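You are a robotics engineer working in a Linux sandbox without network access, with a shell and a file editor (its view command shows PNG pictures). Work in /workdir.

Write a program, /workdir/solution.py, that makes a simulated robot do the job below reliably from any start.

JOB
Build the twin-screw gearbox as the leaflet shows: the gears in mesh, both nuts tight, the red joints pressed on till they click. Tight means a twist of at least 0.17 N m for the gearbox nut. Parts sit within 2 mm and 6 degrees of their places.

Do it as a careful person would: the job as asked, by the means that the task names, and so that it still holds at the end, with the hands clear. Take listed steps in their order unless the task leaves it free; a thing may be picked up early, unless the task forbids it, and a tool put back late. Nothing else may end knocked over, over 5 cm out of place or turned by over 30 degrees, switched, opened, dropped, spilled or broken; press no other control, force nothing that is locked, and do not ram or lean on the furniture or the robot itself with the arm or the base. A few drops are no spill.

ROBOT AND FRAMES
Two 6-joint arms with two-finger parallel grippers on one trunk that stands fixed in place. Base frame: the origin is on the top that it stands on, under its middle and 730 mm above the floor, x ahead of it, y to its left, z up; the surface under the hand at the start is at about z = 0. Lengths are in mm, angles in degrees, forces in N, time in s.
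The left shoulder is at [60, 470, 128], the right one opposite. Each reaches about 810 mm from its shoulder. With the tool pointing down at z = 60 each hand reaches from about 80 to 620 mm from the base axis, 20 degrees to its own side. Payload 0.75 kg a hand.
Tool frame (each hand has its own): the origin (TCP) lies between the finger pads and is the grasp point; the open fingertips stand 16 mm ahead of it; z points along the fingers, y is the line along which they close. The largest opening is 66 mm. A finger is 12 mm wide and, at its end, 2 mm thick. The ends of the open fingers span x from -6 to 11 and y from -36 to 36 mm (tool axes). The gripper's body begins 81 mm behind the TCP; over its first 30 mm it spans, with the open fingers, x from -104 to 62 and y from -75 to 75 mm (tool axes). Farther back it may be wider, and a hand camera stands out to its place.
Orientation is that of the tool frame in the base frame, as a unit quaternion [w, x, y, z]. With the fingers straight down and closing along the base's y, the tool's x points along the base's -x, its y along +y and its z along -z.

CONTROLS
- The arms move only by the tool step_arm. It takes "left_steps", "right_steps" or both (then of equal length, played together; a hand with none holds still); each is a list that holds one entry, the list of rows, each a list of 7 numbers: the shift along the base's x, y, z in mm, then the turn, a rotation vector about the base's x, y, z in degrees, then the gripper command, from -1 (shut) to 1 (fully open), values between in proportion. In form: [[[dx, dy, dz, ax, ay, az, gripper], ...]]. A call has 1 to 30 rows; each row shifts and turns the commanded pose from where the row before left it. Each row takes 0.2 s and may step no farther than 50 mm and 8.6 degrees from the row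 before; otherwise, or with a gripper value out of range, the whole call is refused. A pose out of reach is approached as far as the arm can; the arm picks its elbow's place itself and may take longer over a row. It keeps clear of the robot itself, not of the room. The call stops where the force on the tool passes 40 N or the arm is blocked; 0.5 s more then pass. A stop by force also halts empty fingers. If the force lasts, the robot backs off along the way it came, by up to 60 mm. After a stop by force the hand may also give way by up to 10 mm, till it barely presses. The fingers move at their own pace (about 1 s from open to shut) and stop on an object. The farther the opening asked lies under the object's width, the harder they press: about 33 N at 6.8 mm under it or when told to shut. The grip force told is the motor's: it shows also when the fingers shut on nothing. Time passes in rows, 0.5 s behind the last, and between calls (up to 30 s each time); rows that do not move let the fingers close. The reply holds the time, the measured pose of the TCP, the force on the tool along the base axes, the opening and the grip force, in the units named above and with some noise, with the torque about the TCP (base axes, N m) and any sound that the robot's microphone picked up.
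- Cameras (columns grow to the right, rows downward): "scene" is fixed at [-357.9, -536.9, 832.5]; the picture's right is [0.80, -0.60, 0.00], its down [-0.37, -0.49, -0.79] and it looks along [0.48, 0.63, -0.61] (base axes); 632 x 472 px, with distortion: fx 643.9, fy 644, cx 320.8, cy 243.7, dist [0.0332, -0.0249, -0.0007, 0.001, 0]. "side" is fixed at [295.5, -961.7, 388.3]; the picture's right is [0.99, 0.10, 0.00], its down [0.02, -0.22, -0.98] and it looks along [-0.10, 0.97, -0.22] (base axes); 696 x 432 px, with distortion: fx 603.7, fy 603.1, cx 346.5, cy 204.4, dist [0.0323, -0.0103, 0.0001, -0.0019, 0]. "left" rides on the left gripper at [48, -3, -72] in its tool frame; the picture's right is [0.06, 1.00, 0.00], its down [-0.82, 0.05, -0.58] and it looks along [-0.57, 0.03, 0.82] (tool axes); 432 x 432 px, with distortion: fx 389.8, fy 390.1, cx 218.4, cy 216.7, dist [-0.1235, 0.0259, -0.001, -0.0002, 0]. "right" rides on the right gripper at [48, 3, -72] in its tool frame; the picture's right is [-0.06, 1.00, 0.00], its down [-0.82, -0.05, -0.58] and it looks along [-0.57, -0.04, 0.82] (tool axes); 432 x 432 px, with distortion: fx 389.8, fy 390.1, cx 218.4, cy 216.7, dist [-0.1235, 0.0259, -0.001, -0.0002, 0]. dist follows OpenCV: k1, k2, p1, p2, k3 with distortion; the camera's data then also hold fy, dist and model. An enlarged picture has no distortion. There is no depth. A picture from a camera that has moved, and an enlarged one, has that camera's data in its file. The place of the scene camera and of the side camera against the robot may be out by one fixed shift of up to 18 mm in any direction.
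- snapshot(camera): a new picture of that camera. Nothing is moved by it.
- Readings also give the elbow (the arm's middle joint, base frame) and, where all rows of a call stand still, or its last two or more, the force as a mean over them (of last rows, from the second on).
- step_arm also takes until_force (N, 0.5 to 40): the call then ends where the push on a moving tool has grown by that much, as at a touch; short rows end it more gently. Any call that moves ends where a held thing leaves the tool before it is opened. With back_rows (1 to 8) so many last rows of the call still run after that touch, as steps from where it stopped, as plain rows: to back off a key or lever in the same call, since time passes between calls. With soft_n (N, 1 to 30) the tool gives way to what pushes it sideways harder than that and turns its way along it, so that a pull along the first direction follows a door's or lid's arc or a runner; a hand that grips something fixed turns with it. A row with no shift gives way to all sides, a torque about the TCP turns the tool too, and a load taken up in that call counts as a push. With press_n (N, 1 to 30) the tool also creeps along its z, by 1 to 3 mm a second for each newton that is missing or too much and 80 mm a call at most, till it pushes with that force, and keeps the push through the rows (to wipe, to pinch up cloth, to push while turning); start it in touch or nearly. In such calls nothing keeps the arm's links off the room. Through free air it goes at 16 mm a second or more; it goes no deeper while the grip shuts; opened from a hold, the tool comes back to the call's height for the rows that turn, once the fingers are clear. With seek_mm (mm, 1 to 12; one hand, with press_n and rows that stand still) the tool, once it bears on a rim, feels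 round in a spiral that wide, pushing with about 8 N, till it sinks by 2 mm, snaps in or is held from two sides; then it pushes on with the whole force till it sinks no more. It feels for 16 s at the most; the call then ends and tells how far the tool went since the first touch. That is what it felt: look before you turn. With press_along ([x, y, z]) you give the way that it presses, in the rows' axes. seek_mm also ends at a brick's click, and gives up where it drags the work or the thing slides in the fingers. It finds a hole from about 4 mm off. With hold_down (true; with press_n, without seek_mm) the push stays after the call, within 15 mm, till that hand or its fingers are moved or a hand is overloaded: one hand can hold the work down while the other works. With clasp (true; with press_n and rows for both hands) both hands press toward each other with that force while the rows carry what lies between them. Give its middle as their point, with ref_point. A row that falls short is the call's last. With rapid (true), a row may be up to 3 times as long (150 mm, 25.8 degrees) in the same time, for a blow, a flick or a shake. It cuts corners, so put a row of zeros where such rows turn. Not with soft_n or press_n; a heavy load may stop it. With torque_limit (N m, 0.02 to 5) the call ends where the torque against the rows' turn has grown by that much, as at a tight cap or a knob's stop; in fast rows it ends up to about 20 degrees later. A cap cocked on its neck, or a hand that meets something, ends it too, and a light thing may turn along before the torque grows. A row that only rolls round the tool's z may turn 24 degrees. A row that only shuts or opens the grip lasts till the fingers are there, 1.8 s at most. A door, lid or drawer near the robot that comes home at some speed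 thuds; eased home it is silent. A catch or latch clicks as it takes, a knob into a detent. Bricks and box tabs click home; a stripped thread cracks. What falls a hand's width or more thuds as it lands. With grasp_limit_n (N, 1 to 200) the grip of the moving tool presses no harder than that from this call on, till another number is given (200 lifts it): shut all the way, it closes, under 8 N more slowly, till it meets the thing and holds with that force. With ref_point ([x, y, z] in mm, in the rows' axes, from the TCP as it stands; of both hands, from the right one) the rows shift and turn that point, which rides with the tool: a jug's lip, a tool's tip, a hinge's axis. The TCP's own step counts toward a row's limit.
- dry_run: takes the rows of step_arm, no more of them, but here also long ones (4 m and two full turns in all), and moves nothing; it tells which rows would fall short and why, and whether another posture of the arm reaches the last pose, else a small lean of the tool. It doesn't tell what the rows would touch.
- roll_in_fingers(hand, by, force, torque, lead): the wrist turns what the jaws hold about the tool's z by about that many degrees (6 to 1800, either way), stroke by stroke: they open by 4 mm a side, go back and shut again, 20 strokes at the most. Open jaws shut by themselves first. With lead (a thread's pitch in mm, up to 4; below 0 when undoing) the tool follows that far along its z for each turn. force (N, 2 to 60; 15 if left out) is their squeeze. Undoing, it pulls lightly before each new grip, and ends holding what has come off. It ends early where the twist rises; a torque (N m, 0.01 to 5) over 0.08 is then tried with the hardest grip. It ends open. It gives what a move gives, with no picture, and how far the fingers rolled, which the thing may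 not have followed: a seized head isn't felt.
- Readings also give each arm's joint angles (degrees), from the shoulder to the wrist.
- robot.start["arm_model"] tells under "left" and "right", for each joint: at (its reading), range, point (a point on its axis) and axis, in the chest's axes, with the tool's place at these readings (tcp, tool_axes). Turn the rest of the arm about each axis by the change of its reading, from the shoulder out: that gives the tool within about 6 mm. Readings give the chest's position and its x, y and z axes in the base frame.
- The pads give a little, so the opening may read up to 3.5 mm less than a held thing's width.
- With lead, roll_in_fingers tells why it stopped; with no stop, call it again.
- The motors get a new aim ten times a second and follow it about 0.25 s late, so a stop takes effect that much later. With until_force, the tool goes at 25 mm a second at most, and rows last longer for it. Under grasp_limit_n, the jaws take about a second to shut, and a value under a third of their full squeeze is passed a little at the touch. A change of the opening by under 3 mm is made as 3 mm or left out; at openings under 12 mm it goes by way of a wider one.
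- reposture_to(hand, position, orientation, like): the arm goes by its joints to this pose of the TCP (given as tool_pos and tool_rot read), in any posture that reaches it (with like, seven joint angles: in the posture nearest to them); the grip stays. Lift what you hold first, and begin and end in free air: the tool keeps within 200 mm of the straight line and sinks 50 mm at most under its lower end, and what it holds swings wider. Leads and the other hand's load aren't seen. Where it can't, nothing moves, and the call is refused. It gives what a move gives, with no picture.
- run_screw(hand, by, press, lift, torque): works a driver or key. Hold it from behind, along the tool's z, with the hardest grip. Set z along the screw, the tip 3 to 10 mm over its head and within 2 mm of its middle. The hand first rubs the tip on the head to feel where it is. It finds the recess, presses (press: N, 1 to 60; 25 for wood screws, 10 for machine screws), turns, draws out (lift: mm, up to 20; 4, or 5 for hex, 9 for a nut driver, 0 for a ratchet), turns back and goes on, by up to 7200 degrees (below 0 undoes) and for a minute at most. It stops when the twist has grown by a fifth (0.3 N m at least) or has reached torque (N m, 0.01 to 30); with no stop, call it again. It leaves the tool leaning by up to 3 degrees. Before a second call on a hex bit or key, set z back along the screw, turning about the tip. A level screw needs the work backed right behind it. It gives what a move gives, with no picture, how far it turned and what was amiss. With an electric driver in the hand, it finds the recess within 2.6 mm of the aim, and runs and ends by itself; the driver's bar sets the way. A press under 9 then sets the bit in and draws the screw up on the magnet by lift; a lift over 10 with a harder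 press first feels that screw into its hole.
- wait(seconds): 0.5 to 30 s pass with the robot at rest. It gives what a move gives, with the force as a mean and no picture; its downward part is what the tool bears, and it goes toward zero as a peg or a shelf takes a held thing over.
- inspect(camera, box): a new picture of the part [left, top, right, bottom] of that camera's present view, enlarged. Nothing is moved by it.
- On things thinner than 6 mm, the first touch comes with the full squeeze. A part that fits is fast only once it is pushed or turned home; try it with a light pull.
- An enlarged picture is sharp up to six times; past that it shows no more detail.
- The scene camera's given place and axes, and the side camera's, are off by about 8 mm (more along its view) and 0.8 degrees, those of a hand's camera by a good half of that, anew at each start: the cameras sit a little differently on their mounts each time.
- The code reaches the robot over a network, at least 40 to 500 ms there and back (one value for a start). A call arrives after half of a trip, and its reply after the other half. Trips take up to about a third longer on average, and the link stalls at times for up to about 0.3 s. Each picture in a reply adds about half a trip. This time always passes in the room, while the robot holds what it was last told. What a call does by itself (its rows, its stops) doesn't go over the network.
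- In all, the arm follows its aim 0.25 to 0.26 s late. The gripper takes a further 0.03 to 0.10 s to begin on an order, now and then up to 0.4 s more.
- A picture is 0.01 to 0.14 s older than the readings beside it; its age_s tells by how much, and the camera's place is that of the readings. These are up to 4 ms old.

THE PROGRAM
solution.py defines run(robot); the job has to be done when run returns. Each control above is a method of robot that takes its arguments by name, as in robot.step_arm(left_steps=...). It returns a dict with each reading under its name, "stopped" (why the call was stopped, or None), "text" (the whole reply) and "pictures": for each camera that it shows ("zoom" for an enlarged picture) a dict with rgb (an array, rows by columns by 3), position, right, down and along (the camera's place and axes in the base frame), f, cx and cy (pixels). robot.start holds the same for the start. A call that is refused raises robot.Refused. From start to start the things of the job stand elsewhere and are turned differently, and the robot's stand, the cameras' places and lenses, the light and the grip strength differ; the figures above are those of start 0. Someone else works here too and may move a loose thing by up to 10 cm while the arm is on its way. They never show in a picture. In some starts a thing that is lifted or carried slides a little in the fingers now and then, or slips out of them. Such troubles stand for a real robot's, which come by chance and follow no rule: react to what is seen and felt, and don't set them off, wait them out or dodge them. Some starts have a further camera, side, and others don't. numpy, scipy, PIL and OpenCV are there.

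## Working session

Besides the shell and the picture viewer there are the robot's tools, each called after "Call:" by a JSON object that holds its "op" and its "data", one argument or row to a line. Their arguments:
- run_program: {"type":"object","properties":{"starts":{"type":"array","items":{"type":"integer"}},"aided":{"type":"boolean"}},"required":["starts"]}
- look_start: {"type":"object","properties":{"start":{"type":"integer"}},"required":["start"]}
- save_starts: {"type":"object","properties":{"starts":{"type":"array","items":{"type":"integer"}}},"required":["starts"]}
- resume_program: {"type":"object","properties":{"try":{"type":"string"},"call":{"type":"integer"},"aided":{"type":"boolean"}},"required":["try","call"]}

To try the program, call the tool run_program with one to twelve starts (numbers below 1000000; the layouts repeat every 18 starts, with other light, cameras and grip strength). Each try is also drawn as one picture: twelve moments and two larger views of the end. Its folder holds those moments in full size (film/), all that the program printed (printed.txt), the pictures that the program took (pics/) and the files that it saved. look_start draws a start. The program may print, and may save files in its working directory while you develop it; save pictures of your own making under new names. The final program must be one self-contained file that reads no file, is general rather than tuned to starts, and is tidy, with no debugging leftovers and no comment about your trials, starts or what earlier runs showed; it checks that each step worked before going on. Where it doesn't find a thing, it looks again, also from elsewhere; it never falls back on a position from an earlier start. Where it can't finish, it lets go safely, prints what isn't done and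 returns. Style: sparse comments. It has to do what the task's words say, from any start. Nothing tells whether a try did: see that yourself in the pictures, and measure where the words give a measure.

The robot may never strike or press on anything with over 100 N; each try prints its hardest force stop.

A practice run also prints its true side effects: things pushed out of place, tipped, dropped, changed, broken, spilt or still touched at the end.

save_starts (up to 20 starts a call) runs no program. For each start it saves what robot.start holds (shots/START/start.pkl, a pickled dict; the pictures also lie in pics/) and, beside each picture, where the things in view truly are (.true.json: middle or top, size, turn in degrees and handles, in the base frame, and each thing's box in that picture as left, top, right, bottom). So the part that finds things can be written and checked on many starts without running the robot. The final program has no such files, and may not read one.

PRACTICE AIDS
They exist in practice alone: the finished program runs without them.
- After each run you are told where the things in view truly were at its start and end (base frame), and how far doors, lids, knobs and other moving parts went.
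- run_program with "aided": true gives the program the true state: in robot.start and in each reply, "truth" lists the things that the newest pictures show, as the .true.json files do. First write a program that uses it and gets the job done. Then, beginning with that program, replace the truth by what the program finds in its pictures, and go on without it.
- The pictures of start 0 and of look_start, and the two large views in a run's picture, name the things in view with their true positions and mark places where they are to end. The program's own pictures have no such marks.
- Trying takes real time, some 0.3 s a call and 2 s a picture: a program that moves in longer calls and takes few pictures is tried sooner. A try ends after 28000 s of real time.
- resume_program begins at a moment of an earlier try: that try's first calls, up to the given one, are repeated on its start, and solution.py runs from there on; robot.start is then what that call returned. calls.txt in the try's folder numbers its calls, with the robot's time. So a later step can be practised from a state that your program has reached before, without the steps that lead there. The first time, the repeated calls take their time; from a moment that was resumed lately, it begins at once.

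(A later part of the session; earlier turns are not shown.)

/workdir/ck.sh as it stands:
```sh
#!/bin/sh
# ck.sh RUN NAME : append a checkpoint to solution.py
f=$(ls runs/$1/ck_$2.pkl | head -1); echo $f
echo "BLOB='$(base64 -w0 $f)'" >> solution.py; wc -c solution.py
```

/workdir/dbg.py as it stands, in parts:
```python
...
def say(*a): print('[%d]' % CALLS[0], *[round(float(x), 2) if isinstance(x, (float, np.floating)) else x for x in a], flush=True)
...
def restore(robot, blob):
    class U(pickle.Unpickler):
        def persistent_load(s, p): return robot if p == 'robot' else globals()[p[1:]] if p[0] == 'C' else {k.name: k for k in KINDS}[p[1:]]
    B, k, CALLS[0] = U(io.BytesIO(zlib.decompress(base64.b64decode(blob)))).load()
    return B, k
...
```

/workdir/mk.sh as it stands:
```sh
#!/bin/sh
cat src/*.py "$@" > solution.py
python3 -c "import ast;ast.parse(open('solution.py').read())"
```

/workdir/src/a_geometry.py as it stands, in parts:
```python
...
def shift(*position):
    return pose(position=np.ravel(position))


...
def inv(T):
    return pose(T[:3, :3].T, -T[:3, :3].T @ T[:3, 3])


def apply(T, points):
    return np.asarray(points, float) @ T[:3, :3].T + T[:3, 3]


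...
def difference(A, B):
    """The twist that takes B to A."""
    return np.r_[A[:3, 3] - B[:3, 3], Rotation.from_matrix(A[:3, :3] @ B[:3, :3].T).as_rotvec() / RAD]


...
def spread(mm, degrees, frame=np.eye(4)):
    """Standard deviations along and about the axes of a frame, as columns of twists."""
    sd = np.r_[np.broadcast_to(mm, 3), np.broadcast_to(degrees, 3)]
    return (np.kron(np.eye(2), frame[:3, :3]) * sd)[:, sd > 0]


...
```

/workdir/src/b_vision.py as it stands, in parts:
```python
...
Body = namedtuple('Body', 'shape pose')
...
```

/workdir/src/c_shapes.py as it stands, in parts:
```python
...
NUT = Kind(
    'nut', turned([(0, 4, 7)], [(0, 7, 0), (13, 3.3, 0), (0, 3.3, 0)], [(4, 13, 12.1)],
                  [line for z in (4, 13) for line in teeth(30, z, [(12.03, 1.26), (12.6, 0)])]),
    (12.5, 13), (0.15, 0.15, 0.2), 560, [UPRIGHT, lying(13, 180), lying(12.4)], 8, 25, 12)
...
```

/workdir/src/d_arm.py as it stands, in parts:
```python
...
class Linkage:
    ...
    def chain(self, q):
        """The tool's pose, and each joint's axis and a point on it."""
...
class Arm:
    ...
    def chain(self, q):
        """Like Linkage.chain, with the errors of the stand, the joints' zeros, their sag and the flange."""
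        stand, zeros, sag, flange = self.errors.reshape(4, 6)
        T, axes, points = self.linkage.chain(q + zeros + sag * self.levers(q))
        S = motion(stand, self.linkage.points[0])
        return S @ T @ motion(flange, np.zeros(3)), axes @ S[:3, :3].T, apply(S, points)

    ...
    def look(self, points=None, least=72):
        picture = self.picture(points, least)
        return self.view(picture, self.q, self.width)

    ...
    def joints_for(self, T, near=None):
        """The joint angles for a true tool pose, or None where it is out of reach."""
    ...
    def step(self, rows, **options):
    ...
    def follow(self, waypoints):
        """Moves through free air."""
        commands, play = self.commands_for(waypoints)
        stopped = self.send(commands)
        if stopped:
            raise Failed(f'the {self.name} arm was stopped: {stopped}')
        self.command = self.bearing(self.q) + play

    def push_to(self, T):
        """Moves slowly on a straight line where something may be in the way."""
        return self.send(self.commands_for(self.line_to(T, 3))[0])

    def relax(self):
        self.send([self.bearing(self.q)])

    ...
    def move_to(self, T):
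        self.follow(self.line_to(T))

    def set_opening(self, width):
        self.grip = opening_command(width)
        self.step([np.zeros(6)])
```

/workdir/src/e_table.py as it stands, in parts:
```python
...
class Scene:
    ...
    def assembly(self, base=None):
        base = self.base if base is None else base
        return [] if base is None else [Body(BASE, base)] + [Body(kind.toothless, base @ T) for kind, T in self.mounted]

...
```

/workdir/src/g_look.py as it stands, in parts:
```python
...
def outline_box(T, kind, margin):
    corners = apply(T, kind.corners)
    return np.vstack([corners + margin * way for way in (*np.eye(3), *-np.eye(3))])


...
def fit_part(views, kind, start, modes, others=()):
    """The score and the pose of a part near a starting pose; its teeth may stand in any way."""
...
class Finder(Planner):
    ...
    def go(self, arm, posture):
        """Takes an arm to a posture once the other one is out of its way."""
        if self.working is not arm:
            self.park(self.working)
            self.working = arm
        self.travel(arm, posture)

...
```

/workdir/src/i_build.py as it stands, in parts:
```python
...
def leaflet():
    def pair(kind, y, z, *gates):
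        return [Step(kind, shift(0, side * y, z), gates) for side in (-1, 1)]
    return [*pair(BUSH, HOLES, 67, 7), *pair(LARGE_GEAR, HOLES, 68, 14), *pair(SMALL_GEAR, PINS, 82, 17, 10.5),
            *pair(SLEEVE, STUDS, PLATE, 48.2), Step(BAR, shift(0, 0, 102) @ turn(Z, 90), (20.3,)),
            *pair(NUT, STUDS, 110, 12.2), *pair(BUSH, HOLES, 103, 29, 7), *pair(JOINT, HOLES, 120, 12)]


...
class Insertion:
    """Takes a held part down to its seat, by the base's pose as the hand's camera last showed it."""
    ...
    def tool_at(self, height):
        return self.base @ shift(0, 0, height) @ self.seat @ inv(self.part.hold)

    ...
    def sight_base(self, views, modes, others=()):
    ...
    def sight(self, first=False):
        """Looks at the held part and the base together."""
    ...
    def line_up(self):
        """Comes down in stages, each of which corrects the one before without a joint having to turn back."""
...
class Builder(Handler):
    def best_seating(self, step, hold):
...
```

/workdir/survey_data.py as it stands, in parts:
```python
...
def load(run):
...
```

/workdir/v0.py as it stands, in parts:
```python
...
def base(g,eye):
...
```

Call:
{"op": "run_program", "data": {
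  "starts": [10,0,1]
}}

```text
start 10: the program ran to its end; ended at 423 s after 248 calls; force stops 0; side effects: gear sleeve is still touched; picture: runs/015_start10/film.png
truly, at the start (base frame, mm): bronze bush middle [420.0, -54.0, 8.0], turned 131.0 degrees; bronze bush middle [88.0, 174.0, 8.0], turned 174.0 degrees; bronze bush middle [242.0, -77.0, 8.0], turned 153.0 degrees; bronze bush middle [390.0, 188.0, 8.0], turned -51.0 degrees; large gear middle [313.0, 413.0, 32.0], turned 49.0 degrees; small gear middle [473.0, 335.0, 6.0], turned 13.0 degrees; spacer sleeve middle [444.0, 222.0, 14.0], turned -40.0 degrees; large gear middle [321.0, 191.0, 27.0], turned -156.0 degrees; small gear middle [429.0, 285.0, 6.0], turned 165.0 degrees; spacer sleeve middle [498.0, 231.0, 14.0], turned -22.0 degrees; bearing bar middle [462.0, 92.0, 17.0], turned -102.0 degrees; gearbox nut middle [177.0, 107.0, 7.0], turned -11.0 degrees; drive joint middle [415.0, -150.0, 8.0], turned 111.0 degrees; gearbox nut middle [147.0, -8.0, 7.0], turned -142.0 degrees; drive joint middle [236.0, 145.0, 8.0], turned 36.0 degrees; pump nut middle [320.0, -255.0, 96.0], turned -90.0 degrees
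truly, at the end (base frame, mm): bronze bush middle [420.0, -54.0, 8.0], turned 131.0 degrees; bronze bush middle [340.0, 102.0, 75.0], turned 79.0 degrees; bronze bush middle [242.0, -77.0, 8.0], turned 153.0 degrees; bronze bush middle [340.0, 18.0, 75.0], turned 114.0 degrees; large gear middle [340.0, 18.0, 100.0], turned 97.0 degrees; small gear middle [340.0, 70.0, 88.0], turned -153.0 degrees; spacer sleeve middle [443.0, 223.0, 33.0], turned -40.0 degrees; large gear middle [341.0, 102.0, 100.0], turned -142.0 degrees; small gear middle [340.0, 50.0, 88.0], turned -91.0 degrees; spacer sleeve middle [498.0, 231.0, 14.0], turned -22.0 degrees; bearing bar middle [462.0, 92.0, 17.0], turned -102.0 degrees; gearbox nut middle [177.0, 107.0, 7.0], turned -11.0 degrees; drive joint middle [415.0, -150.0, 8.0], turned 111.0 degrees; gearbox nut middle [147.0, -8.0, 7.0], turned -142.0 degrees; drive joint middle [236.0, 145.0, 8.0], turned 36.0 degrees; bar rest middle [466.0, 112.0, 7.0], turned -102.0 degrees
 [ 56.27  29.18  72.66  -2.18  78.06 -43.77]
[220]   hold [-0.04 -0.01  0.28  0.09  1.13  0.08]
[220]   base 0.54 817 [ 0.21  0.05  0.1  -0.05  0.23 -0.08]
[220]   teeth large gear 0.62 [-0.55  0.02  0.05 -0.   -0.   -0.71]
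[220]   teeth large gear 0.65 [0.09 0.08 0.24 0.   0.   0.36]
[220]   teeth small gear 0.0 [0. 0. 0. 0. 0. 0.]
[222]   hold [-0.01 -0.03  0.02  0.03 -0.02  0.04]
[222]   base 0.61 355 [ 0.08 -0.15 -0.06 -0.14  0.06  0.04]
[222]   teeth large gear 0.0 [-0.2   0.06 -0.02  0.    0.    0.91]
[222]   teeth large gear 0.51 [0.05 0.12 0.35 0.   0.   0.32]
[222]   teeth small gear 0.58 [ 0.01 -0.02  0.01  0.    0.    0.35]
[223]   line [-0.42  0.07  1.5  -0.06  0.12  0.04]
[224]   line [ 1.52  0.77  0.97  0.15 -0.3  -0.12]
[225]   line [-0.77 -1.03  6.33 -0.2   0.46  0.25]
[226]   line [ 0.4   0.35  5.39  0.25 -0.06 -0.24]
[227]   line [-1.08 -0.53 -0.31 -0.13  0.04  0.37]
[228]   line [ 1.16  1.4   6.91  0.17  0.02 -0.32]
[229]   line [-0.39 -1.35  5.08 -0.39 -0.02  0.18]
[230]   line [ 0.44  0.6   1.15  0.24 -0.39 -0.21]
[231]   gate 17 [-0.71 -0.9  12.79 -0.14  0.04 -0.25] [ 1.6 -0.9  2.7]
[232]   gate 10.5 [ 0.08  0.18  5.92 -0.04  0.27  0.1 ] [ 0.8 -0.6  3.3]
[233]   seat [ 0.06  0.05 -0.08 -0.03  0.26  0.3 ] [ 0.9 -2.   8.9] 22.2
[234]   hold [ 0.11  0.01 -0.13  0.03  0.19  0.  ]
[234]   base 0.48 508 [ 0.69  0.95  0.35  0.1  -0.1  -0.11]
[234]   teeth large gear 0.0 [-0.01  0.    0.    0.    0.    0.2 ]
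[234]   teeth large gear 0.58 [ 0.04  0.08  0.18 -0.   -0.   -0.2 ]
[234]   teeth small gear 0.52 [-0.03 -0.05 -0.07  0.    0.    0.22]
[234]   seen [-0.28 -0.59 -0.4   0.06  0.58  0.4 ]
[238]   base 0.57 322 [ 0.19  0.23  0.12 -0.   -0.1  -0.05]
[238]   placed 0.53 [-0.23 -0.35 -0.33  1.27 -0.02  0.57]
[241] sleeve [442.87 221.57   0.  ] [-0.  0.  1.] left direct True cost -0.71 0.0 lean 0.0 [33.43 27.72 89.1  -1.58 62.74 35.97]
[243]  pick 0.71 [-0.28 -0.08  0.32  0.14 -0.31  0.  ]
[245]  at [-0.21 -0.82 -0.17 -0.34  0.16 -0.02]
[248]  hold [-0.64  0.02 -0.29  0.28 -0.49 -0.14] 13.8
[248]  insert -0.61 [ 60.84  50.33  33.79  -1.07  95.13 108.69]
Traceback (most recent call last):
  File "solution.py", line 1663, in run
    try: _main(robot)
         ~~~~~^^^^^^^
  File "solution.py", line 1598, in experiment
    B.insert(step)
    ~~~~~~~~^^^^^^
  File "solution.py", line 1585, in insert
    raise Failed(f'there is no way down for the {step.kind.name}')
<run_path>.Failed: there is no way down for the sleeve
calls 248 clock 422.5 cpu 37

start 0: the program ran to its end; ended at 1384 s after 489 calls; force stops 0; side effects: none; picture: runs/015_start0/film.png
truly, at the start (base frame, mm): bronze bush middle [151.0, 178.0, 8.0], turned -98.0 degrees; bronze bush middle [178.0, 369.0, 8.0], turned -99.0 degrees; bronze bush middle [403.0, -59.0, 8.0], turned 109.0 degrees; bronze bush middle [341.0, 140.0, 8.0], turned 62.0 degrees; large gear middle [7.0, 318.0, 32.0], turned 69.0 degrees; small gear middle [224.0, 231.0, 6.0], turned 165.0 degrees; spacer sleeve middle [70.0, 117.0, 14.0], turned -158.0 degrees; large gear middle [396.0, 375.0, 32.0], turned -164.0 degrees; small gear middle [174.0, 299.0, 6.0], turned -115.0 degrees; spacer sleeve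 middle [367.0, 233.0, 14.0], turned -91.0 degrees; bearing bar middle [434.0, 206.0, 17.0], turned -99.0 degrees; gearbox nut middle [191.0, 6.0, 7.0], turned -36.0 degrees; drive joint middle [211.0, 142.0, 8.0], turned -110.0 degrees; gearbox nut middle [381.0, 62.0, 7.0], turned -121.0 degrees; drive joint middle [151.0, -124.0, 8.0], turned -24.0 degrees; pump nut middle [270.0, -295.0, 96.0], turned -90.0 degrees
truly, at the end (base frame, mm): bronze bush middle [290.0, 152.0, 75.0], turned 170.0 degrees; bronze bush middle [290.0, 68.0, 75.0], turned -44.0 degrees; bronze bush middle [291.0, 152.0, 110.0], turned 16.0 degrees; bronze bush middle [291.0, 68.0, 110.0], turned -76.0 degrees; large gear middle [290.0, 152.0, 100.0], turned 69.0 degrees; small gear middle [290.0, 99.0, 88.0], turned 72.0 degrees; spacer sleeve middle [290.0, 194.0, 88.0], turned 111.0 degrees; large gear middle [290.0, 68.0, 100.0], turned -123.0 degrees; small gear middle [290.0, 120.0, 88.0], turned 141.0 degrees; spacer sleeve middle [290.0, 26.0, 88.0], turned 42.0 degrees; bearing bar middle [291.0, 110.0, 106.0], turned -90.0 degrees; gearbox nut middle [290.0, 194.0, 116.0], turned 4.0 degrees; drive joint middle [211.0, 142.0, 8.0], turned -110.0 degrees; gearbox nut middle [290.0, 26.0, 119.0], turned -32.0 degrees; drive joint middle [151.0, -124.0, 8.0], turned -24.0 degrees; gear holder middle [290.0, 335.0, 10.0], turned -90.0 degrees
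 0.59 248 [ 0.07 -0.66  0.16  0.04  0.02  0.05]
[431]   seen [ 0.22 -0.02 -0.14 -0.07 -0.6   0.01]
[435]   base 0.76 237 [-0.09 -0.04 -0.5  -0.02 -0.47 -0.03]
[435]   placed 0.85 [-0.07 -0.32  0.44  0.04  0.11  0.  ]
[439] bush [409.04 -71.86   0.  ] [ 0.   -0.01  1.  ] right direct False cost 8.6 0.0 lean 0.0 [50.83 42.28 64.38 -0.59 71.46 50.65]
[441]  pick 0.81 [0.43 0.3  0.21 0.21 0.13 0.  ]
[443]  at [ 0.86 -0.61 -0.74 -0.16  0.41 -0.08]
[446]  hold [ 0.3   0.13 -2.21 -0.17 -0.11 -0.53] 15.4
[446]  put down at [170. -50.   0.] [0. 0. 1.] 1.62
[450]  down [ 1.02 -0.17 -0.41 -0.25  0.1   0.04] [-1.1 -2.8 10.7]
[457] bush [169.83 -50.99   0.  ] [-0. -0.  1.] left direct True cost 5.33 0.0 lean 0.0 [77.36 42.51 64.67 -3.   77.59 76.6 ]
[459]  pick 0.85 [ 0.4   0.36 -0.19  0.27 -0.1   0.  ]
[462]  at [-0.78 -0.12  0.02 -0.13  0.19  0.34]
[465]  hold [-0.93  0.22 -0.18 -0.23 -0.28  0.21] 15.4
[465]  insert 5.82 [ 53.78  11.97  94.31  -3.07  78.78 -38.46]
[468]   hold [-0.03 -0.08  0.03  0.14 -0.07  0.01]
[468]   base 0.67 811 [ 0.8   0.27  0.51 -0.06  0.21  0.03]
[470]   hold [ 0.03  0.   -0.01 -0.    0.02 -0.  ]
[470]   base 0.7 381 [ 0.11  0.13  0.44 -0.02 -0.04  0.03]
[471]   line [-0.11 -0.58  2.15  0.05 -0.18  0.47]
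[472]   line [-1.29 -0.08  0.01  0.14  0.04 -0.  ]
[473]   line [-0.08 -0.73  8.6  -0.43 -0.07 -0.38]
[474]   line [0.64 1.23 2.99 0.22 0.11 0.29]
[475]   line [-0.17 -0.88  1.54  0.06  0.11 -0.18]
[476]   line [ 0.14 -0.07  7.76 -0.27 -0.21 -0.05]
[477]   line [0.37 0.88 3.12 0.14 0.03 0.13]
[478]   line [-0.46 -1.22  1.36 -0.02  0.04 -0.01]
[479]   gate 29 [-0.8  -0.44 23.48 -0.18  0.16 -0.43] [ 0.  -0.9  2.6]
[480]   gate 7 [ 0.87  0.05  2.25 -0.24 -0.09  0.08] [ 1.6 -1.9  3.3]
[481]   seat [-0.2  -0.12 -0.16 -0.23 -0.08  0.26] [ 1.1 -0.9 13. ] 15.7
[482]   hold [ 0.01  0.01  0.14 -0.13  0.32  0.  ]
[482]   base 0.62 248 [ 0.17 -0.04  0.31 -0.03 -0.09 -0.02]
[482]   seen [ 0.23 -0.03 -0.53  0.07 -0.05  0.33]
[486]   base 0.56 285 [-0.26  0.01 -0.75  0.02  0.09  0.06]
[486]   placed 0.83 [-0.03 -0.31  0.03  0.1  -0.27  0.  ]
Traceback (most recent call last):
  File "solution.py", line 1663, in run
    try: _main(robot)
         ~~~~~^^^^^^^
  File "solution.py", line 1596, in experiment
    if not B.left.load: B.fetch(step)
                        ~~~~~~~^^^^^^
  File "solution.py", line 1567, in fetch
    raise Failed(f'the {step.kind.name} cannot be grasped')
<run_path>.Failed: the joint cannot be grasped
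calls 489 clock 1382.3 cpu 62

start 1: the program ran to its end; ended at 189 s after 89 calls; force stops 0; side effects: none; picture: runs/015_start1/film.png
truly, at the start (base frame, mm): bronze bush middle [265.0, -80.0, 8.0], turned 167.0 degrees; bronze bush middle [249.0, -139.0, 8.0], turned 26.0 degrees; bronze bush middle [23.0, 254.0, 8.0], turned -171.0 degrees; bronze bush middle [221.0, -2.0, 8.0], turned -154.0 degrees; large gear middle [341.0, 453.0, 32.0], turned -178.0 degrees; small gear middle [371.0, 37.0, 6.0], turned -50.0 degrees; spacer sleeve middle [435.0, 454.0, 14.0], turned 56.0 degrees; large gear middle [395.0, 312.0, 32.0], turned 149.0 degrees; small gear middle [193.0, 456.0, 6.0], turned -70.0 degrees; spacer sleeve middle [360.0, 185.0, 14.0], turned -112.0 degrees; bearing bar middle [424.0, 156.0, 17.0], turned -84.0 degrees; gearbox nut middle [200.0, 218.0, 7.0], turned 161.0 degrees; drive joint middle [433.0, -41.0, 8.0], turned -109.0 degrees; gearbox nut middle [380.0, -33.0, 7.0], turned -172.0 degrees; drive joint middle [176.0, -6.0, 8.0], turned 141.0 degrees; pump nut middle [270.0, -205.0, 96.0], turned -90.0 degrees
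truly, at the end (base frame, mm): bronze bush middle [265.0, -80.0, 8.0], turned 167.0 degrees; bronze bush middle [249.0, -139.0, 8.0], turned 26.0 degrees; bronze bush middle [23.0, 254.0, 8.0], turned -171.0 degrees; bronze bush middle [290.0, 68.0, 75.0], turned -110.0 degrees; large gear middle [341.0, 453.0, 32.0], turned -178.0 degrees; small gear middle [371.0, 37.0, 6.0], turned -50.0 degrees; spacer sleeve middle [435.0, 454.0, 14.0], turned 56.0 degrees; large gear middle [395.0, 312.0, 32.0], turned 149.0 degrees; small gear middle [193.0, 456.0, 6.0], turned -70.0 degrees; spacer sleeve middle [360.0, 185.0, 14.0], turned -112.0 degrees; bearing bar middle [424.0, 156.0, 17.0], turned -84.0 degrees; gearbox nut middle [200.0, 218.0, 7.0], turned 161.0 degrees; drive joint middle [433.0, -41.0, 8.0], turned -109.0 degrees; gearbox nut middle [380.0, -33.0, 7.0], turned -172.0 degrees; drive joint middle [176.0, -6.0, 8.0], turned 141.0 degrees; pump nut middle [270.0, -205.0, 96.0], turned -90.0 degrees
[50] bush [217.29  -5.35   0.  ] [ 0. -0.  1.] left direct True cost 5.96 0.0 lean 0.0 [71.11 35.85 75.92 -1.64 69.33 70.22]
[52]  pick 0.85 [ 0.85  0.3  -0.12  0.08  0.06 -0.  ]
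[54]  at [-0.06  0.11  1.04  0.06 -0.02  0.06]
[57]  hold [ 0.11 -0.04 -1.57  0.66  0.05  0.06] 15.6
[57]  insert 8.98 [ 60.11  25.07  81.35  -1.52  75.46 103.16]
[60]   hold [ 0.02 -0.02  0.05  0.04  0.04 -0.  ]
[60]   base 0.84 234 [0.13 0.82 0.48 0.14 0.11 0.03]
[62]   hold [ 0.   -0.02  0.03  0.05  0.05 -0.  ]
[62]   base 0.84 84 [-0.09 -0.14 -0.13 -0.    0.01  0.02]
[63]   line [ 1.58  0.62  2.7  -0.19 -0.38 -0.08]
[64]   line [-1.12 -2.23  1.66  0.24 -0.19 -0.09]
[65]   line [ 0.6   0.31  7.35 -0.36  0.05 -0.19]
[66]   line [-0.74  1.82  1.65  0.36  0.1  -0.08]
[67]   line [ 0.02 -0.74  1.54 -0.27 -0.16  0.29]
[68]   line [-1.18  0.23  7.41 -0.04  0.18 -0.2 ]
[69]   line [-0.21  0.95  4.57  0.26  0.06  0.16]
[70]   line [ 0.59 -0.6   2.12 -0.17 -0.12  0.18]
[71]   gate 7 [ 0.01  0.05  1.83 -0.16 -0.13 -0.15] [ 1.5 -1.1  3.7]
[72]   seat [ 0.11 -0.09  0.34 -0.16 -0.13 -0.14] [ 0.7 -1.6  9. ] 15.6
[73]   hold [ 0.04  0.04 -0.01 -0.2   0.15  0.  ]
[73]   base 0.96 59 [ 0.08 -0.    0.07 -0.   -0.    0.01]
[73]   seen [-0.07 -0.02  0.21 -0.19  0.01 -0.08]
[77]   base 0.0 0 [0. 0. 0. 0. 0. 0.]
[77]   placed 0.83 [-0.1  -0.03  0.31 -0.18  0.   -0.  ]
[80] bush [260.65 -84.63   0.  ] [-0.  0.  1.] left direct True cost 10.2 4.54 lean 0.0 [69.54 60.41 29.55 -1.65 91.22 83.62]
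[82]  pick 0.84 [-0.05  0.68  0.28 -0.01  0.08 -0.  ]
[85]  at [ 0.45 -3.51  6.56 -0.72 -0.09 -0.14]
Traceback (most recent call last):
  File "solution.py", line 1663, in run
    try: _main(robot)
         ~~~~~^^^^^^^
  File "solution.py", line 1596, in experiment
    if not B.left.load: B.fetch(step)
                        ~~~~~~~^^^^^^
  File "solution.py", line 1570, in fetch
    self.pick(part, grasp)
    ~~~~~~~~~^^^^^^^^^^^^^
  File "solution.py", line 1336, in pick
    raise Lost(f'the fingers missed the {kind.name}')
<run_path>.Lost: the fingers missed the bush
calls 89 clock 189.1 cpu 14
```

```bash
cd /workdir && grep -v "  line\|  teeth\|   hold\|   base" runs/015_start0/printed.txt | grep -v "^left_\|^right_\|^clock" | cut -c1-420 | sed -n '1,200p' | awk 'NR>62' | head -75
```

```text
[234]  pick 0.68 [ 0.06  0.24  0.7   0.29 -0.49  0.06]
[236]  at [ 0.65  0.58 -0.49  0.2  -0.13  0.14]
[239]  hold [ 0.34  0.15 -0.85 -0.22 -0.42  0.07] 22.1
[239]  insert -0.19 [ 56.54  18.25  90.51  -3.26  76.37 -48.63]
[250]   gate 17 [-0.3  -0.48 12.84 -0.06 -0.39  0.03] [ 1.2 -1.6  3.1]
[251]   gate 10.5 [-0.1  -0.05  7.35 -0.47 -0.6   0.1 ] [ 2.7 -3.4  3.3]
[252]   seat [-0.09 -0.25  0.05 -0.27 -0.31  0.14] [ 1.2 -3.   6.3] 22.1
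[253]   seen [-0.16 -0.65 -0.8  -0.48 -0.1   0.07]
[257]   placed 0.55 [-0.08 -0.08 -0.63  1.36 -0.43  0.37]
[260] sleeve [379.37 221.17   0.  ] [-0.    0.01  1.  ] left direct True cost -0.71 0.0 lean 0.0 [ 37.99  18.58 104.2   -3.1   61.78 -52.66]
[262]  pick 0.73 [ 0.55 -0.02 -0.23 -0.16 -0.08  0.  ]
[265]  at [-1.49 -0.53 -0.8  -0.07  0.2  -0.33]
[268]  hold [ 0.02  0.22 -0.72 -0.29 -0.06 -0.25] 13.8
[268]  insert -0.65 [ 61.85  33.    65.84  -3.02  85.46 104.09]
[277]   gate 48.2 [-0.24 -0.27 44.78 -0.2  -0.03 -0.06] [ 5.2 -8.6  2. ]
[278]   seat [ 1.08  0.21  0.2  -0.13  0.08 -0.16] [ 2.9 -3.4 11.2] 13.8
[279]   seen [ 0.57 -0.55 -1.19 -1.31  1.32 -0.22]
[283]   placed 0.7 [ 0.18 -0.75  0.8   0.39 -0.12 -0.  ]
[286] sleeve [ 79.83 110.87   0.  ] [-0.01 -0.    1.  ] left direct True cost -1.0 0.0 lean 0.0 [ 86.05  11.83 115.58  -3.02  57.28  85.38]
[288]  pick 0.76 [ 0.22  0.58  0.    0.3  -0.44  0.  ]
[290]  at [-0.37 -0.03 -0.33 -0.04 -0.01  0.18]
[293]  hold [-0.91  0.19 -1.01 -0.19 -0.5   0.31] 13.4
[293]  insert -0.91 [ 49.97   7.77 104.93  -3.28  72.44 -42.07]
[307]   gate 48.2 [ 0.32 -0.62 46.52 -0.22  0.14  0.1 ] [ 0.2 -0.1 13.7]
[308]    ! step_arm stopped in row 2 (left hand): it sank and bears again, or is held from two sides; the commanded pose is now the measured one {}
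[308]   seek [ 0.14 -0.63 -0.08 -0.23  0.32  0.65] [ 0.4 -0.4  3.3] stopped in row 2 (left hand): it sank and bears again, or is held from two sides; the commanded pose is now the measured one
[309]   seat [ 0.09 -0.   -0.12  0.01 -0.07  0.15] [ 0.7 -1.1  6.7] 13.4
[310]   seen [ 0.52 -0.2  -0.59  2.19  0.19  0.18]
[314]   placed 0.74 [ 0.19 -0.19  1.27 -0.47 -0.   -0.  ]
[317] bar [447.31 191.61   0.  ] [-0.02 -0.    1.  ] left direct True cost 0.0 0.0 lean 0.0 [ 35.68  30.45  84.67  -3.12  69.42 -65.45]
[319]  pick 0.87 [-0.22  0.92  0.03 -0.13 -0.03  0.2 ]
[321]  at [-0.22 -0.74 -2.73  0.04  0.4  -0.42]
[324]  hold [ 0.08  0.08 -1.75 -0.4   0.48 -0.33] 25.3
[324]  insert 0.1 [ 56.86  18.59  86.68  -2.5   79.23 -36.08]
[334]   gate 20.3 [ 0.06  0.59 15.66 -0.03  0.07 -0.06] [ 0.  -1.5  2.6]
[335]   seat [ 0.28 -0.02 -0.57 -0.09  0.12 -0.09] [ 0.3 -0.8  9. ] 25.3
[336]   seen [ 0.55 -0.11 -0.4   0.47 -0.11 -0.04]
[340]   placed 0.87 [ 0.1   1.03 -0.02 -0.14  0.5  -0.11]
[343] nut [389.61  49.52   0.  ] [-0. -0.  1.] left direct True cost 0.59 0.0 lean 0.0 [51.5  42.5  64.95 -2.97 77.19 71.67]
[345]  pick 0.84 [ 0.24  0.63 -0.42 -0.07  0.12  0.05]
[348]  at [-2.12  0.82 -3.83  0.32  0.51 -0.22]
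[351]  hold [-2.72  0.16 -4.01  0.43 -0.23  0.67] 23.0
[351]  insert 4.82 [ 62.09  33.5   60.62  -2.51  90.53 144.21]
[362]   touch [ 0.58 -0.02 11.52 -0.04 -0.21  0.09] [ 1.1 -1.2  2.7]
[363]   roll [-5.37 -2.75 -0.7   0.63 -0.25 65.64] [  62.39   33.27   61.17   -2.67   90.13 -149.89] 56.3 None | clock: 749.1
[364]   roll [-1.7   0.71 -0.36  1.07 -0.49 40.34] [  62.09   33.53   60.66   -2.96   90.87 -175.47] 56.6 None | clock: 810.8
[365]    ! roll_in_fingers the force on the tool changed by as much as was asked; the commanded pose is now the measured one {}
[365]   roll [ -1.66   0.05  21.3    2.39  -2.71 136.49] [ 62.11  34.33  55.15  -3.5   97.31 -79.32] 65.9 the force on the tool changed by as much as was asked; the commanded pose is now the measured one | clock: 869.3
[369]   placed 0.84 [ 0.54 -0.63  2.15  0.54 -0.53  4.11]
[372] nut [198.38  -2.14   0.  ] [-0.   -0.01  1.  ] left direct True cost 0.34 0.0 lean 0.0 [  73.33   34.42   80.27   -3.16   69.98 -108.65]
[374]  pick 0.83 [-0.22  0.54  0.26  0.05 -0.36 -0.01]
[377]  at [ 0.8   0.98 -0.43 -0.07 -0.26  0.16]
[380]  hold [-1.32  0.06 -1.01  0.1   0.23 -0.35] 23.0
[380]  insert 2.08 [ 49.56   5.09 103.22  -3.04  76.1  -37.24]
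[395]   touch [-0.39 -0.33  9.32 -0.16  0.16  0.01] [ 0.4 -0.6  2.1]
[396]   roll [  -0.36    0.35    4.22    0.05   -1.14 -126.74] [  49.1     4.86  102.24   -2.38   76.88 -155.18] 56.6 None | clock: 986.0
[397]   roll [  -3.41   -0.03    4.79   -0.43   -1.15 -125.09] [  49.26    4.56  102.52   -1.98   76.97 -153.48] 65.9 None | clock: 1050.6
[398]   roll [  -1.81    0.64    3.28   -0.12   -1.22 -122.4 ] [  49.13    4.63  102.72   -2.21   76.54 -150.87] 36.5 None | clock: 1118.3
[399]    ! roll_in_fingers the grip shut on nothing {}
[399]   roll [  2.85   3.01   8.03  -0.1   -1.26 -80.92] [  48.33    4.02  102.58   -2.37   76.71 -110.13] 0.0 the grip shut on nothing | clock: 1212.4
[403]   placed 0.85 [-0.58 -0.15  0.31  0.41 -0.18  3.66]
[406] bush [352.07 128.63   0.  ] [-0. -0.  1.] left direct True cost 16.46 10.84 lean 0.0 [  49.43   25.8    93.92   -3.13   64.86 -131.21]
[408]  pick 0.86 [ 0.06  0.32  0.47 -0.08 -0.07 -0.  ]
[410]  at [ 4.11 -0.47  2.96 -0.48 -0.49  0.07]
[413]  hold [-4.79  0.1   1.39  0.09  0.1  -0.08] 15.7
[413]  insert 3.39 [ 59.95  24.89  74.46  -3.08  85.4  102.39]
[428]   gate 29 [-0.81  0.49 23.69  0.07  0.08 -0.01] [ 4.2 -6.4  1.4]
[429]   gate 7 [ 0.93  0.42  0.1  -0.07  0.11 -0.06] [ 1.  -1.8  7.4]
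[430]   seat [ 0.32 -0.36  0.08 -0.62 -0.36  0.08] [ 1.  -1.5 13.2] 15.7
[431]   seen [ 0.22 -0.02 -0.14 -0.07 -0.6   0.01]
[435]   placed 0.85 [-0.07 -0.32  0.44  0.04  0.11  0.  ]
[439] bush [409.04 -71.86   0.  ] [ 0.   -0.01  1.  ] right direct False cost 8.6 0.0 lean 0.0 [50.83 42.28 64.38 -0.59 71.46 50.65]
[441]  pick 0.81 [0.43 0.3  0.21 0.21 0.13 0.  ]
[443]  at [ 0.86 -0.61 -0.74 -0.16  0.41 -0.08]
[446]  hold [ 0.3   0.13 -2.21 -0.17 -0.11 -0.53] 15.4
```

View /workdir/runs/015_start0/film.png

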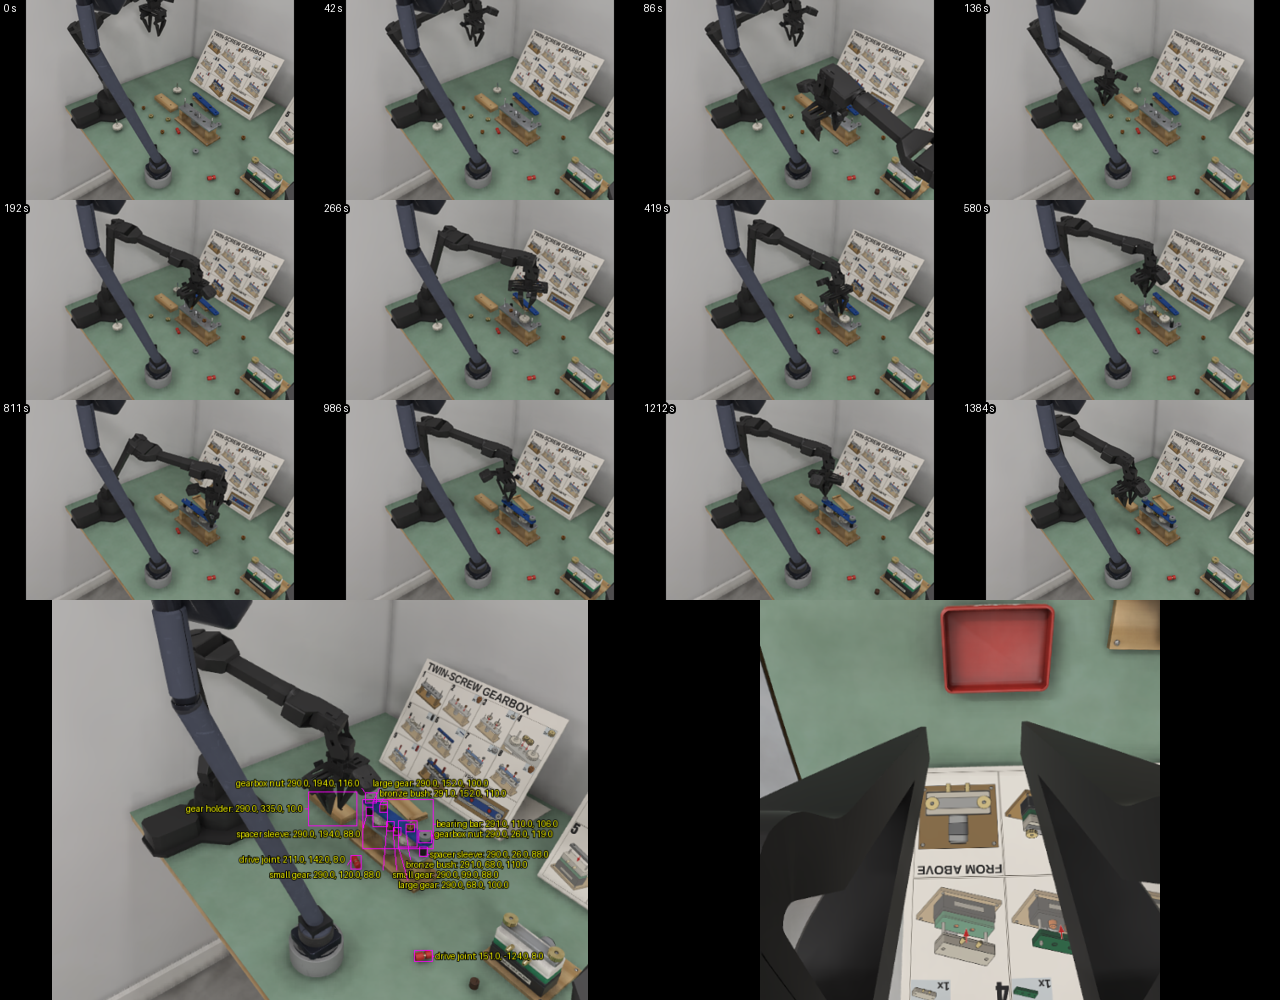

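```bash
cd /workdir && cat > t_text.py <<'EOF'
import pickle,sys,glob
d=pickle.load(open(glob.glob(f'runs/{sys.argv[1]}/log.pkl')[0],'rb'))
for c,n,k,t in d['texts']:
    if int(sys.argv[2])<=c<=int(sys.argv[3]):
        keep=[l for l in t.split('\n') if not l.startswith(('right_','chest','left_elbow','left_tool_rot'))]
        print(c,n,k,' | '.join(keep))
EOF
python3 t_text.py 015_start0 362 365;python3 t_text.py 015_start0 395 399; tail -5 runs/015_start0/printed.txt; ls runs/015_start0 | head -50
```

```text
362 step_arm {} clock: 683.7 | left_tool_pos: [302.3, 34.7, 136.2] | left_contact_force: [1.1, -1.2, 2.7] | left_mean force: [0.46, -0.88, 2.96] | left_ft_torque: [0.17, 0.13, -0.02] | left_gripper_width: 23.0 | left_finger_force: 33.3 | left_joint angles: [61.9, 32.9, 0.0, 59.4, -2.4, 91.8, 144.0] | left joints allow a turn about the tool's z of: [320.0, -30.0]
363 roll_in_fingers {'hand': 'left', 'by': 1800, 'force': 15, 'torque': 0.25, 'lead': 1} clock: 749.1 | left_tool_pos: [298.9, 33.5, 124.1] | left_contact_force: [4.1, -8.7, 2.8] | left_mean force: [4.39, -9.47, 3.54] | left_ft_torque: [0.05, -0.01, -0.03] | left_gripper_width: 56.3 | left_finger_force: 0.0 | left_joint angles: [62.4, 33.3, 0.0, 61.1, -2.7, 90.2, -149.8] | fingers rolled: 865.0 | strokes: 7
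364 roll_in_fingers {'hand': 'left', 'by': 1800, 'force': 15, 'torque': 0.25, 'lead': 1} clock: 810.8 | left_tool_pos: [301.8, 35.8, 124.6] | left_contact_force: [-2.6, 4.4, -0.8] | left_mean force: [-0.84, 1.9, 0.16] | left_ft_torque: [-0.09, -0.03, 0.03] | left_gripper_width: 56.6 | left_finger_force: 0.0 | left_joint angles: [62.0, 33.5, 0.0, 60.7, -2.9, 90.8, -175.4] | fingers rolled: 393.0 | strokes: 5
365 roll_in_fingers {'hand': 'left', 'by': 1800, 'force': 15, 'torque': 0.25, 'lead': 1} clock: 869.3 | left_tool_pos: [302.2, 38.4, 146.9] | left_contact_force: [-2.4, 4.7, -2.9] | left_ft_torque: [-0.24, -0.04, -0.04] | left_gripper_width: 65.9 | left_finger_force: 0.0 | left_joint angles: [62.1, 34.3, 0.0, 55.2, -3.5, 97.3, -79.3] | stopped: the force on the tool changed by as much as was asked; the commanded pose is now the measured one | fingers rolled: 160.0 | strokes: 2
395 step_arm {} clock: 922.9 | left_tool_pos: [298.0, 206.6, 139.6] | left_contact_force: [0.4, -0.6, 2.1] | left_mean force: [0.5, -0.46, 3.11] | left_ft_torque: [0.2, 0.1, -0.04] | left_gripper_width: 23.0 | left_finger_force: 33.1 | left_joint angles: [49.3, 4.0, 0.0, 102.4, -2.6, 77.4, -28.1] | left joints allow a turn about the tool's z of: [140.0, -200.0]
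396 roll_in_fingers {'hand': 'left', 'by': 1800, 'force': 15, 'torque': 0.25, 'lead': 1} clock: 986.0 | left_tool_pos: [300.3, 205.0, 134.6] | left_contact_force: [-0.7, 1.4, -0.1] | left_mean force: [0.49, -0.97, 0.45] | left_ft_torque: [-0.1, 0.01, 0.03] | left_gripper_width: 56.6 | left_finger_force: 0.1 | left_joint angles: [49.1, 4.9, 0.0, 102.2, -2.4, 76.9, -155.2] | fingers rolled: 840.0 | strokes: 6
397 roll_in_fingers {'hand': 'left', 'by': 1800, 'force': 15, 'torque': 0.25, 'lead': 1} clock: 1050.6 | left_tool_pos: [297.4, 204.8, 135.1] | left_contact_force: [0.9, -1.5, -0.5] | left_mean force: [1.06, -1.65, 0.44] | left_ft_torque: [0.08, 0.01, 0.01] | left_gripper_width: 65.9 | left_finger_force: 0.0 | left_joint angles: [49.2, 4.5, 0.0, 102.6, -2.0, 76.9, -153.4] | fingers rolled: 540.0 | strokes: 4
398 roll_in_fingers {'hand': 'left', 'by': 1800, 'force': 15, 'torque': 0.25, 'lead': 1} clock: 1118.3 | left_tool_pos: [298.9, 205.5, 133.6] | left_contact_force: [0.8, 0.7, -0.6] | left_mean force: [0.62, -0.5, -0.26] | left_ft_torque: [-0.05, 0.02, 0.0] | left_gripper_width: 36.5 | left_finger_force: 0.1 | left_joint angles: [49.1, 4.7, 0.0, 102.7, -2.2, 76.6, -150.8] | fingers rolled: 480.0 | strokes: 8
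399 roll_in_fingers {'hand': 'left', 'by': 1800, 'force': 15, 'torque': 0.25, 'lead': 1} clock: 1212.4 | left_tool_pos: [303.0, 209.1, 138.2] | left_contact_force: [-1.5, 2.1, 0.8] | left_mean force: [-1.2, 2.46, 0.66] | left_ft_torque: [0.05, -0.06, -0.05] | left_gripper_width: 0.0 | left_finger_force: 23.5 | left_joint angles: [48.3, 4.0, 0.0, 102.6, -2.3, 76.7, -110.1] | fingers rolled: 497.0 | strokes: 4 | stopped: the grip shut on nothing
                        ~~~~~~~^^^^^^
  File "solution.py", line 1567, in fetch
    raise Failed(f'the {step.kind.name} cannot be grasped')
<run_path>.Failed: the joint cannot be grasped
calls 489 clock 1382.3 cpu 62
calls.txt
ck_00_47.pkl
ck_00_57.pkl
ck_01_77.pkl
ck_01_87.pkl
ck_02_104.pkl
ck_02_114.pkl
ck_03_134.pkl
ck_03_144.pkl
ck_04_158.pkl
ck_04_168.pkl
ck_05_229.pkl
ck_05_239.pkl
ck_06_257.pkl
ck_06_268.pkl
ck_07_283.pkl
ck_07_293.pkl
ck_08_314.pkl
ck_08_324.pkl
ck_09_340.pkl
ck_09_351.pkl
ck_10_369.pkl
ck_10_380.pkl
ck_11_403.pkl
ck_11_413.pkl
ck_12_435.pkl
ck_12_465.pkl
ck_13_486.pkl
film
film.png
log.pkl
pics
printed.txt
solution.py
```

```bash
cd /workdir && cat > exp5.py <<'EOF'
def experiment(robot):
    B,k0=restore(robot,BLOB);step=leaflet()[k0];arm=B.left
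    best=B.best_seating(step,arm.load.hold);I=Insertion(B,step,best[2])
    B.go(arm,arm.joints_for(I.tool_at(I.clear+16),best[1]));I.sight(True);I.line_up()
    say('flange',arm.errors[18:],'hold',apply(arm.load.hold,(0,0,8)))
    for h in (10,8,6,4):
        arm.push_to(I.tool_at(h));say('push',h,I.error,arm.reply['left_mean force'])
    arm.relax();say('relax',I.error,arm.reply['left_mean force'])
    def seen():
        place=I.base@shift(0,0,5)@I.seat
        v=arm.look(outline_box(place,NUT,14));I.sight_base([v],spread(.7,.15),[Body(NUT.shape,place)])
        best=max((fit_part([v],NUT,I.base@shift(0,0,h)@I.seat,spread((.5,.5,2),(2,2,.5)),B.scene.assembly(I.base)) for h in (1,5,9)),key=lambda f:f[0])
        say('NUT',best[0],difference(inv(I.base)@best[1],I.seat))
    for stroke in range(4):
        while arm.q[5]>-130:
            ax=arm.linkage.chain(arm.q)[0][:3,2]
            r=arm.step([np.r_[0,0,0,ax*8]]*7,press_n=3,torque_limit=0.25)
            say(' turn',arm.q[5],I.error,arm.force,arm.reply['left_ft_torque'],arm.width)
            if r: break
        arm.set_opening(36);seen()
        if r: break
        q=arm.q.copy();q[5]=150;arm.follow([q]);arm.set_opening(0);say('regrip',arm.width,I.error)
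    arm.set_opening(36);arm.move_to(shift(0,0,40)@arm.tool)
EOF
./mk.sh exp5.py dbg.py && ./ck.sh 015_start0 09_351
```

```text
runs/015_start0/ck_09_351.pkl
153459 solution.py
```

Call:
{"op": "resume_program", "data": {
  "try": "015_start0",
  "call": 351
}}

```text
start 0: the program ran to its end; ended at 722 s after 27 calls; force stops 0; side effects: none; picture: runs/016_start0/film.png
truly, at the start (base frame, mm): bronze bush middle [151.0, 178.0, 8.0], turned -98.0 degrees; bronze bush middle [178.0, 369.0, 8.0], turned -99.0 degrees; bronze bush middle [403.0, -59.0, 8.0], turned 109.0 degrees; bronze bush middle [341.0, 140.0, 8.0], turned 62.0 degrees; large gear middle [7.0, 318.0, 32.0], turned 69.0 degrees; small gear middle [224.0, 231.0, 6.0], turned 165.0 degrees; spacer sleeve middle [70.0, 117.0, 14.0], turned -158.0 degrees; large gear middle [396.0, 375.0, 32.0], turned -164.0 degrees; small gear middle [174.0, 299.0, 6.0], turned -115.0 degrees; spacer sleeve middle [367.0, 233.0, 14.0], turned -91.0 degrees; bearing bar middle [434.0, 206.0, 17.0], turned -99.0 degrees; gearbox nut middle [191.0, 6.0, 7.0], turned -36.0 degrees; drive joint middle [211.0, 142.0, 8.0], turned -110.0 degrees; gearbox nut middle [381.0, 62.0, 7.0], turned -121.0 degrees; drive joint middle [151.0, -124.0, 8.0], turned -24.0 degrees; pump nut middle [270.0, -295.0, 96.0], turned -90.0 degrees
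truly, at the end (base frame, mm): bronze bush middle [290.0, 152.0, 75.0], turned 169.0 degrees; bronze bush middle [290.0, 68.0, 74.0], turned -43.0 degrees; bronze bush middle [403.0, -59.0, 8.0], turned 109.0 degrees; bronze bush middle [341.0, 140.0, 8.0], turned 62.0 degrees; large gear middle [290.0, 153.0, 100.0], turned 64.0 degrees; small gear middle [290.0, 99.0, 88.0], turned 64.0 degrees; spacer sleeve middle [290.0, 194.0, 88.0], turned 111.0 degrees; large gear middle [290.0, 68.0, 100.0], turned -122.0 degrees; small gear middle [290.0, 120.0, 88.0], turned 156.0 degrees; spacer sleeve middle [290.0, 26.0, 88.0], turned 42.0 degrees; bearing bar middle [290.0, 110.0, 106.0], turned -90.0 degrees; gearbox nut middle [191.0, 6.0, 7.0], turned -36.0 degrees; drive joint middle [211.0, 142.0, 8.0], turned -110.0 degrees; gearbox nut middle [290.0, 26.0, 122.0], turned 62.0 degrees; drive joint middle [151.0, -124.0, 8.0], turned -24.0 degrees; pump nut middle [270.0, -205.0, 96.0], turned -90.0 degrees
[354]   hold [ 0.05 -0.01 -0.03  0.01  0.05  0.04]
[354]   base 0.64 833 [ 0.55  0.9  -0.12 -0.38  0.16 -0.1 ]
[356]   hold [ 0.02  0.01 -0.02 -0.03  0.02 -0.05]
[356]   base 0.66 363 [ 0.05  0.01  0.09 -0.01  0.02  0.02]
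[357]   line [-1.01 -0.51  4.79 -0.27  0.18 -0.32]
[358]   line [0.4  0.28 1.13 0.29 0.08 0.08]
[358] flange [-0.94  0.06 -0.27  0.   -0.04 -0.03] hold [-1.68  0.21  8.94]
[359] push 10 [ 1.74 -0.72 11.62 -0.06 -0.37  0.27] [4.99, -9.67, 1.76]
[360] push 8 [ 0.54 -0.66 10.34 -0.12  0.03  0.29] [4.92, -10.08, 3.65]
[361] push 6 [ 0.42 -0.83 10.18 -0.3  -0.29 -0.1 ] [4.32, -9.42, 4.89]
[362] push 4 [-0.34 -0.38  6.11 -0.04 -0.07 -0.24] [-1.96, 2.65, 4.48]
[363] relax [-0.1  -0.28  6.11 -0.05 -0.23 -0.24] [-0.57, 0.34, -2.47]
[364]  turn 87.99 [  0.14  -0.95   5.83  -1.1    0.63 -55.63] [-4.4  8.   1. ] [0.1, -0.06, 0.08] 23.0
[365]  turn 31.82 [   0.03   -1.35    5.71   -2.78    1.46 -111.35] [-8.7 14.   1.3] [-0.07, -0.26, 0.02] 23.0
[366]  turn -24.82 [  -0.42   -1.64    4.93   -6.05    0.39 -167.28] [-5.6 10.3  8.5] [0.14, -0.13, 0.03] 23.0
[367]  turn -81.27 [ -1.23  -1.7    4.97   6.15   2.62 136.59] [-5.4 10.9  7.3] [-0.11, -0.13, 0.0] 23.0
[368]  turn -137.04 [-1.6  -0.73  3.84  3.57  4.02 80.86] [-2.3  3.7  6.2] [0.3, 0.02, 0.01] 23.0
[370]   base 0.6 174 [ 0.44 -0.08  0.64  0.04 -0.1   0.11]
[370] NUT 0.85 [-0.42 -0.75  4.88  0.4  -0.45 -4.54]
[373] regrip 24.0 [-0.84 -1.5  -1.93  0.64  5.14  7.46]
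[374]    ! step_arm stopped in row 3 (left hand): the torque grew by the amount asked; the commanded pose is now the measured one {}
[374]  turn 146.47 [-0.99 -2.34 -2.1   0.3   5.16  4.14] [-3.8  4.9 -5.3] [-0.05, -0.39, 0.12] 24.0
[376]   base 0.6 416 [-0.73 -0.61 -0.97  0.25 -0.24 -0.08]
[376] NUT 0.81 [ 0.14 -0.05  5.57 -0.06 -0.    1.78]
calls 378 clock 722.2 cpu 3
```

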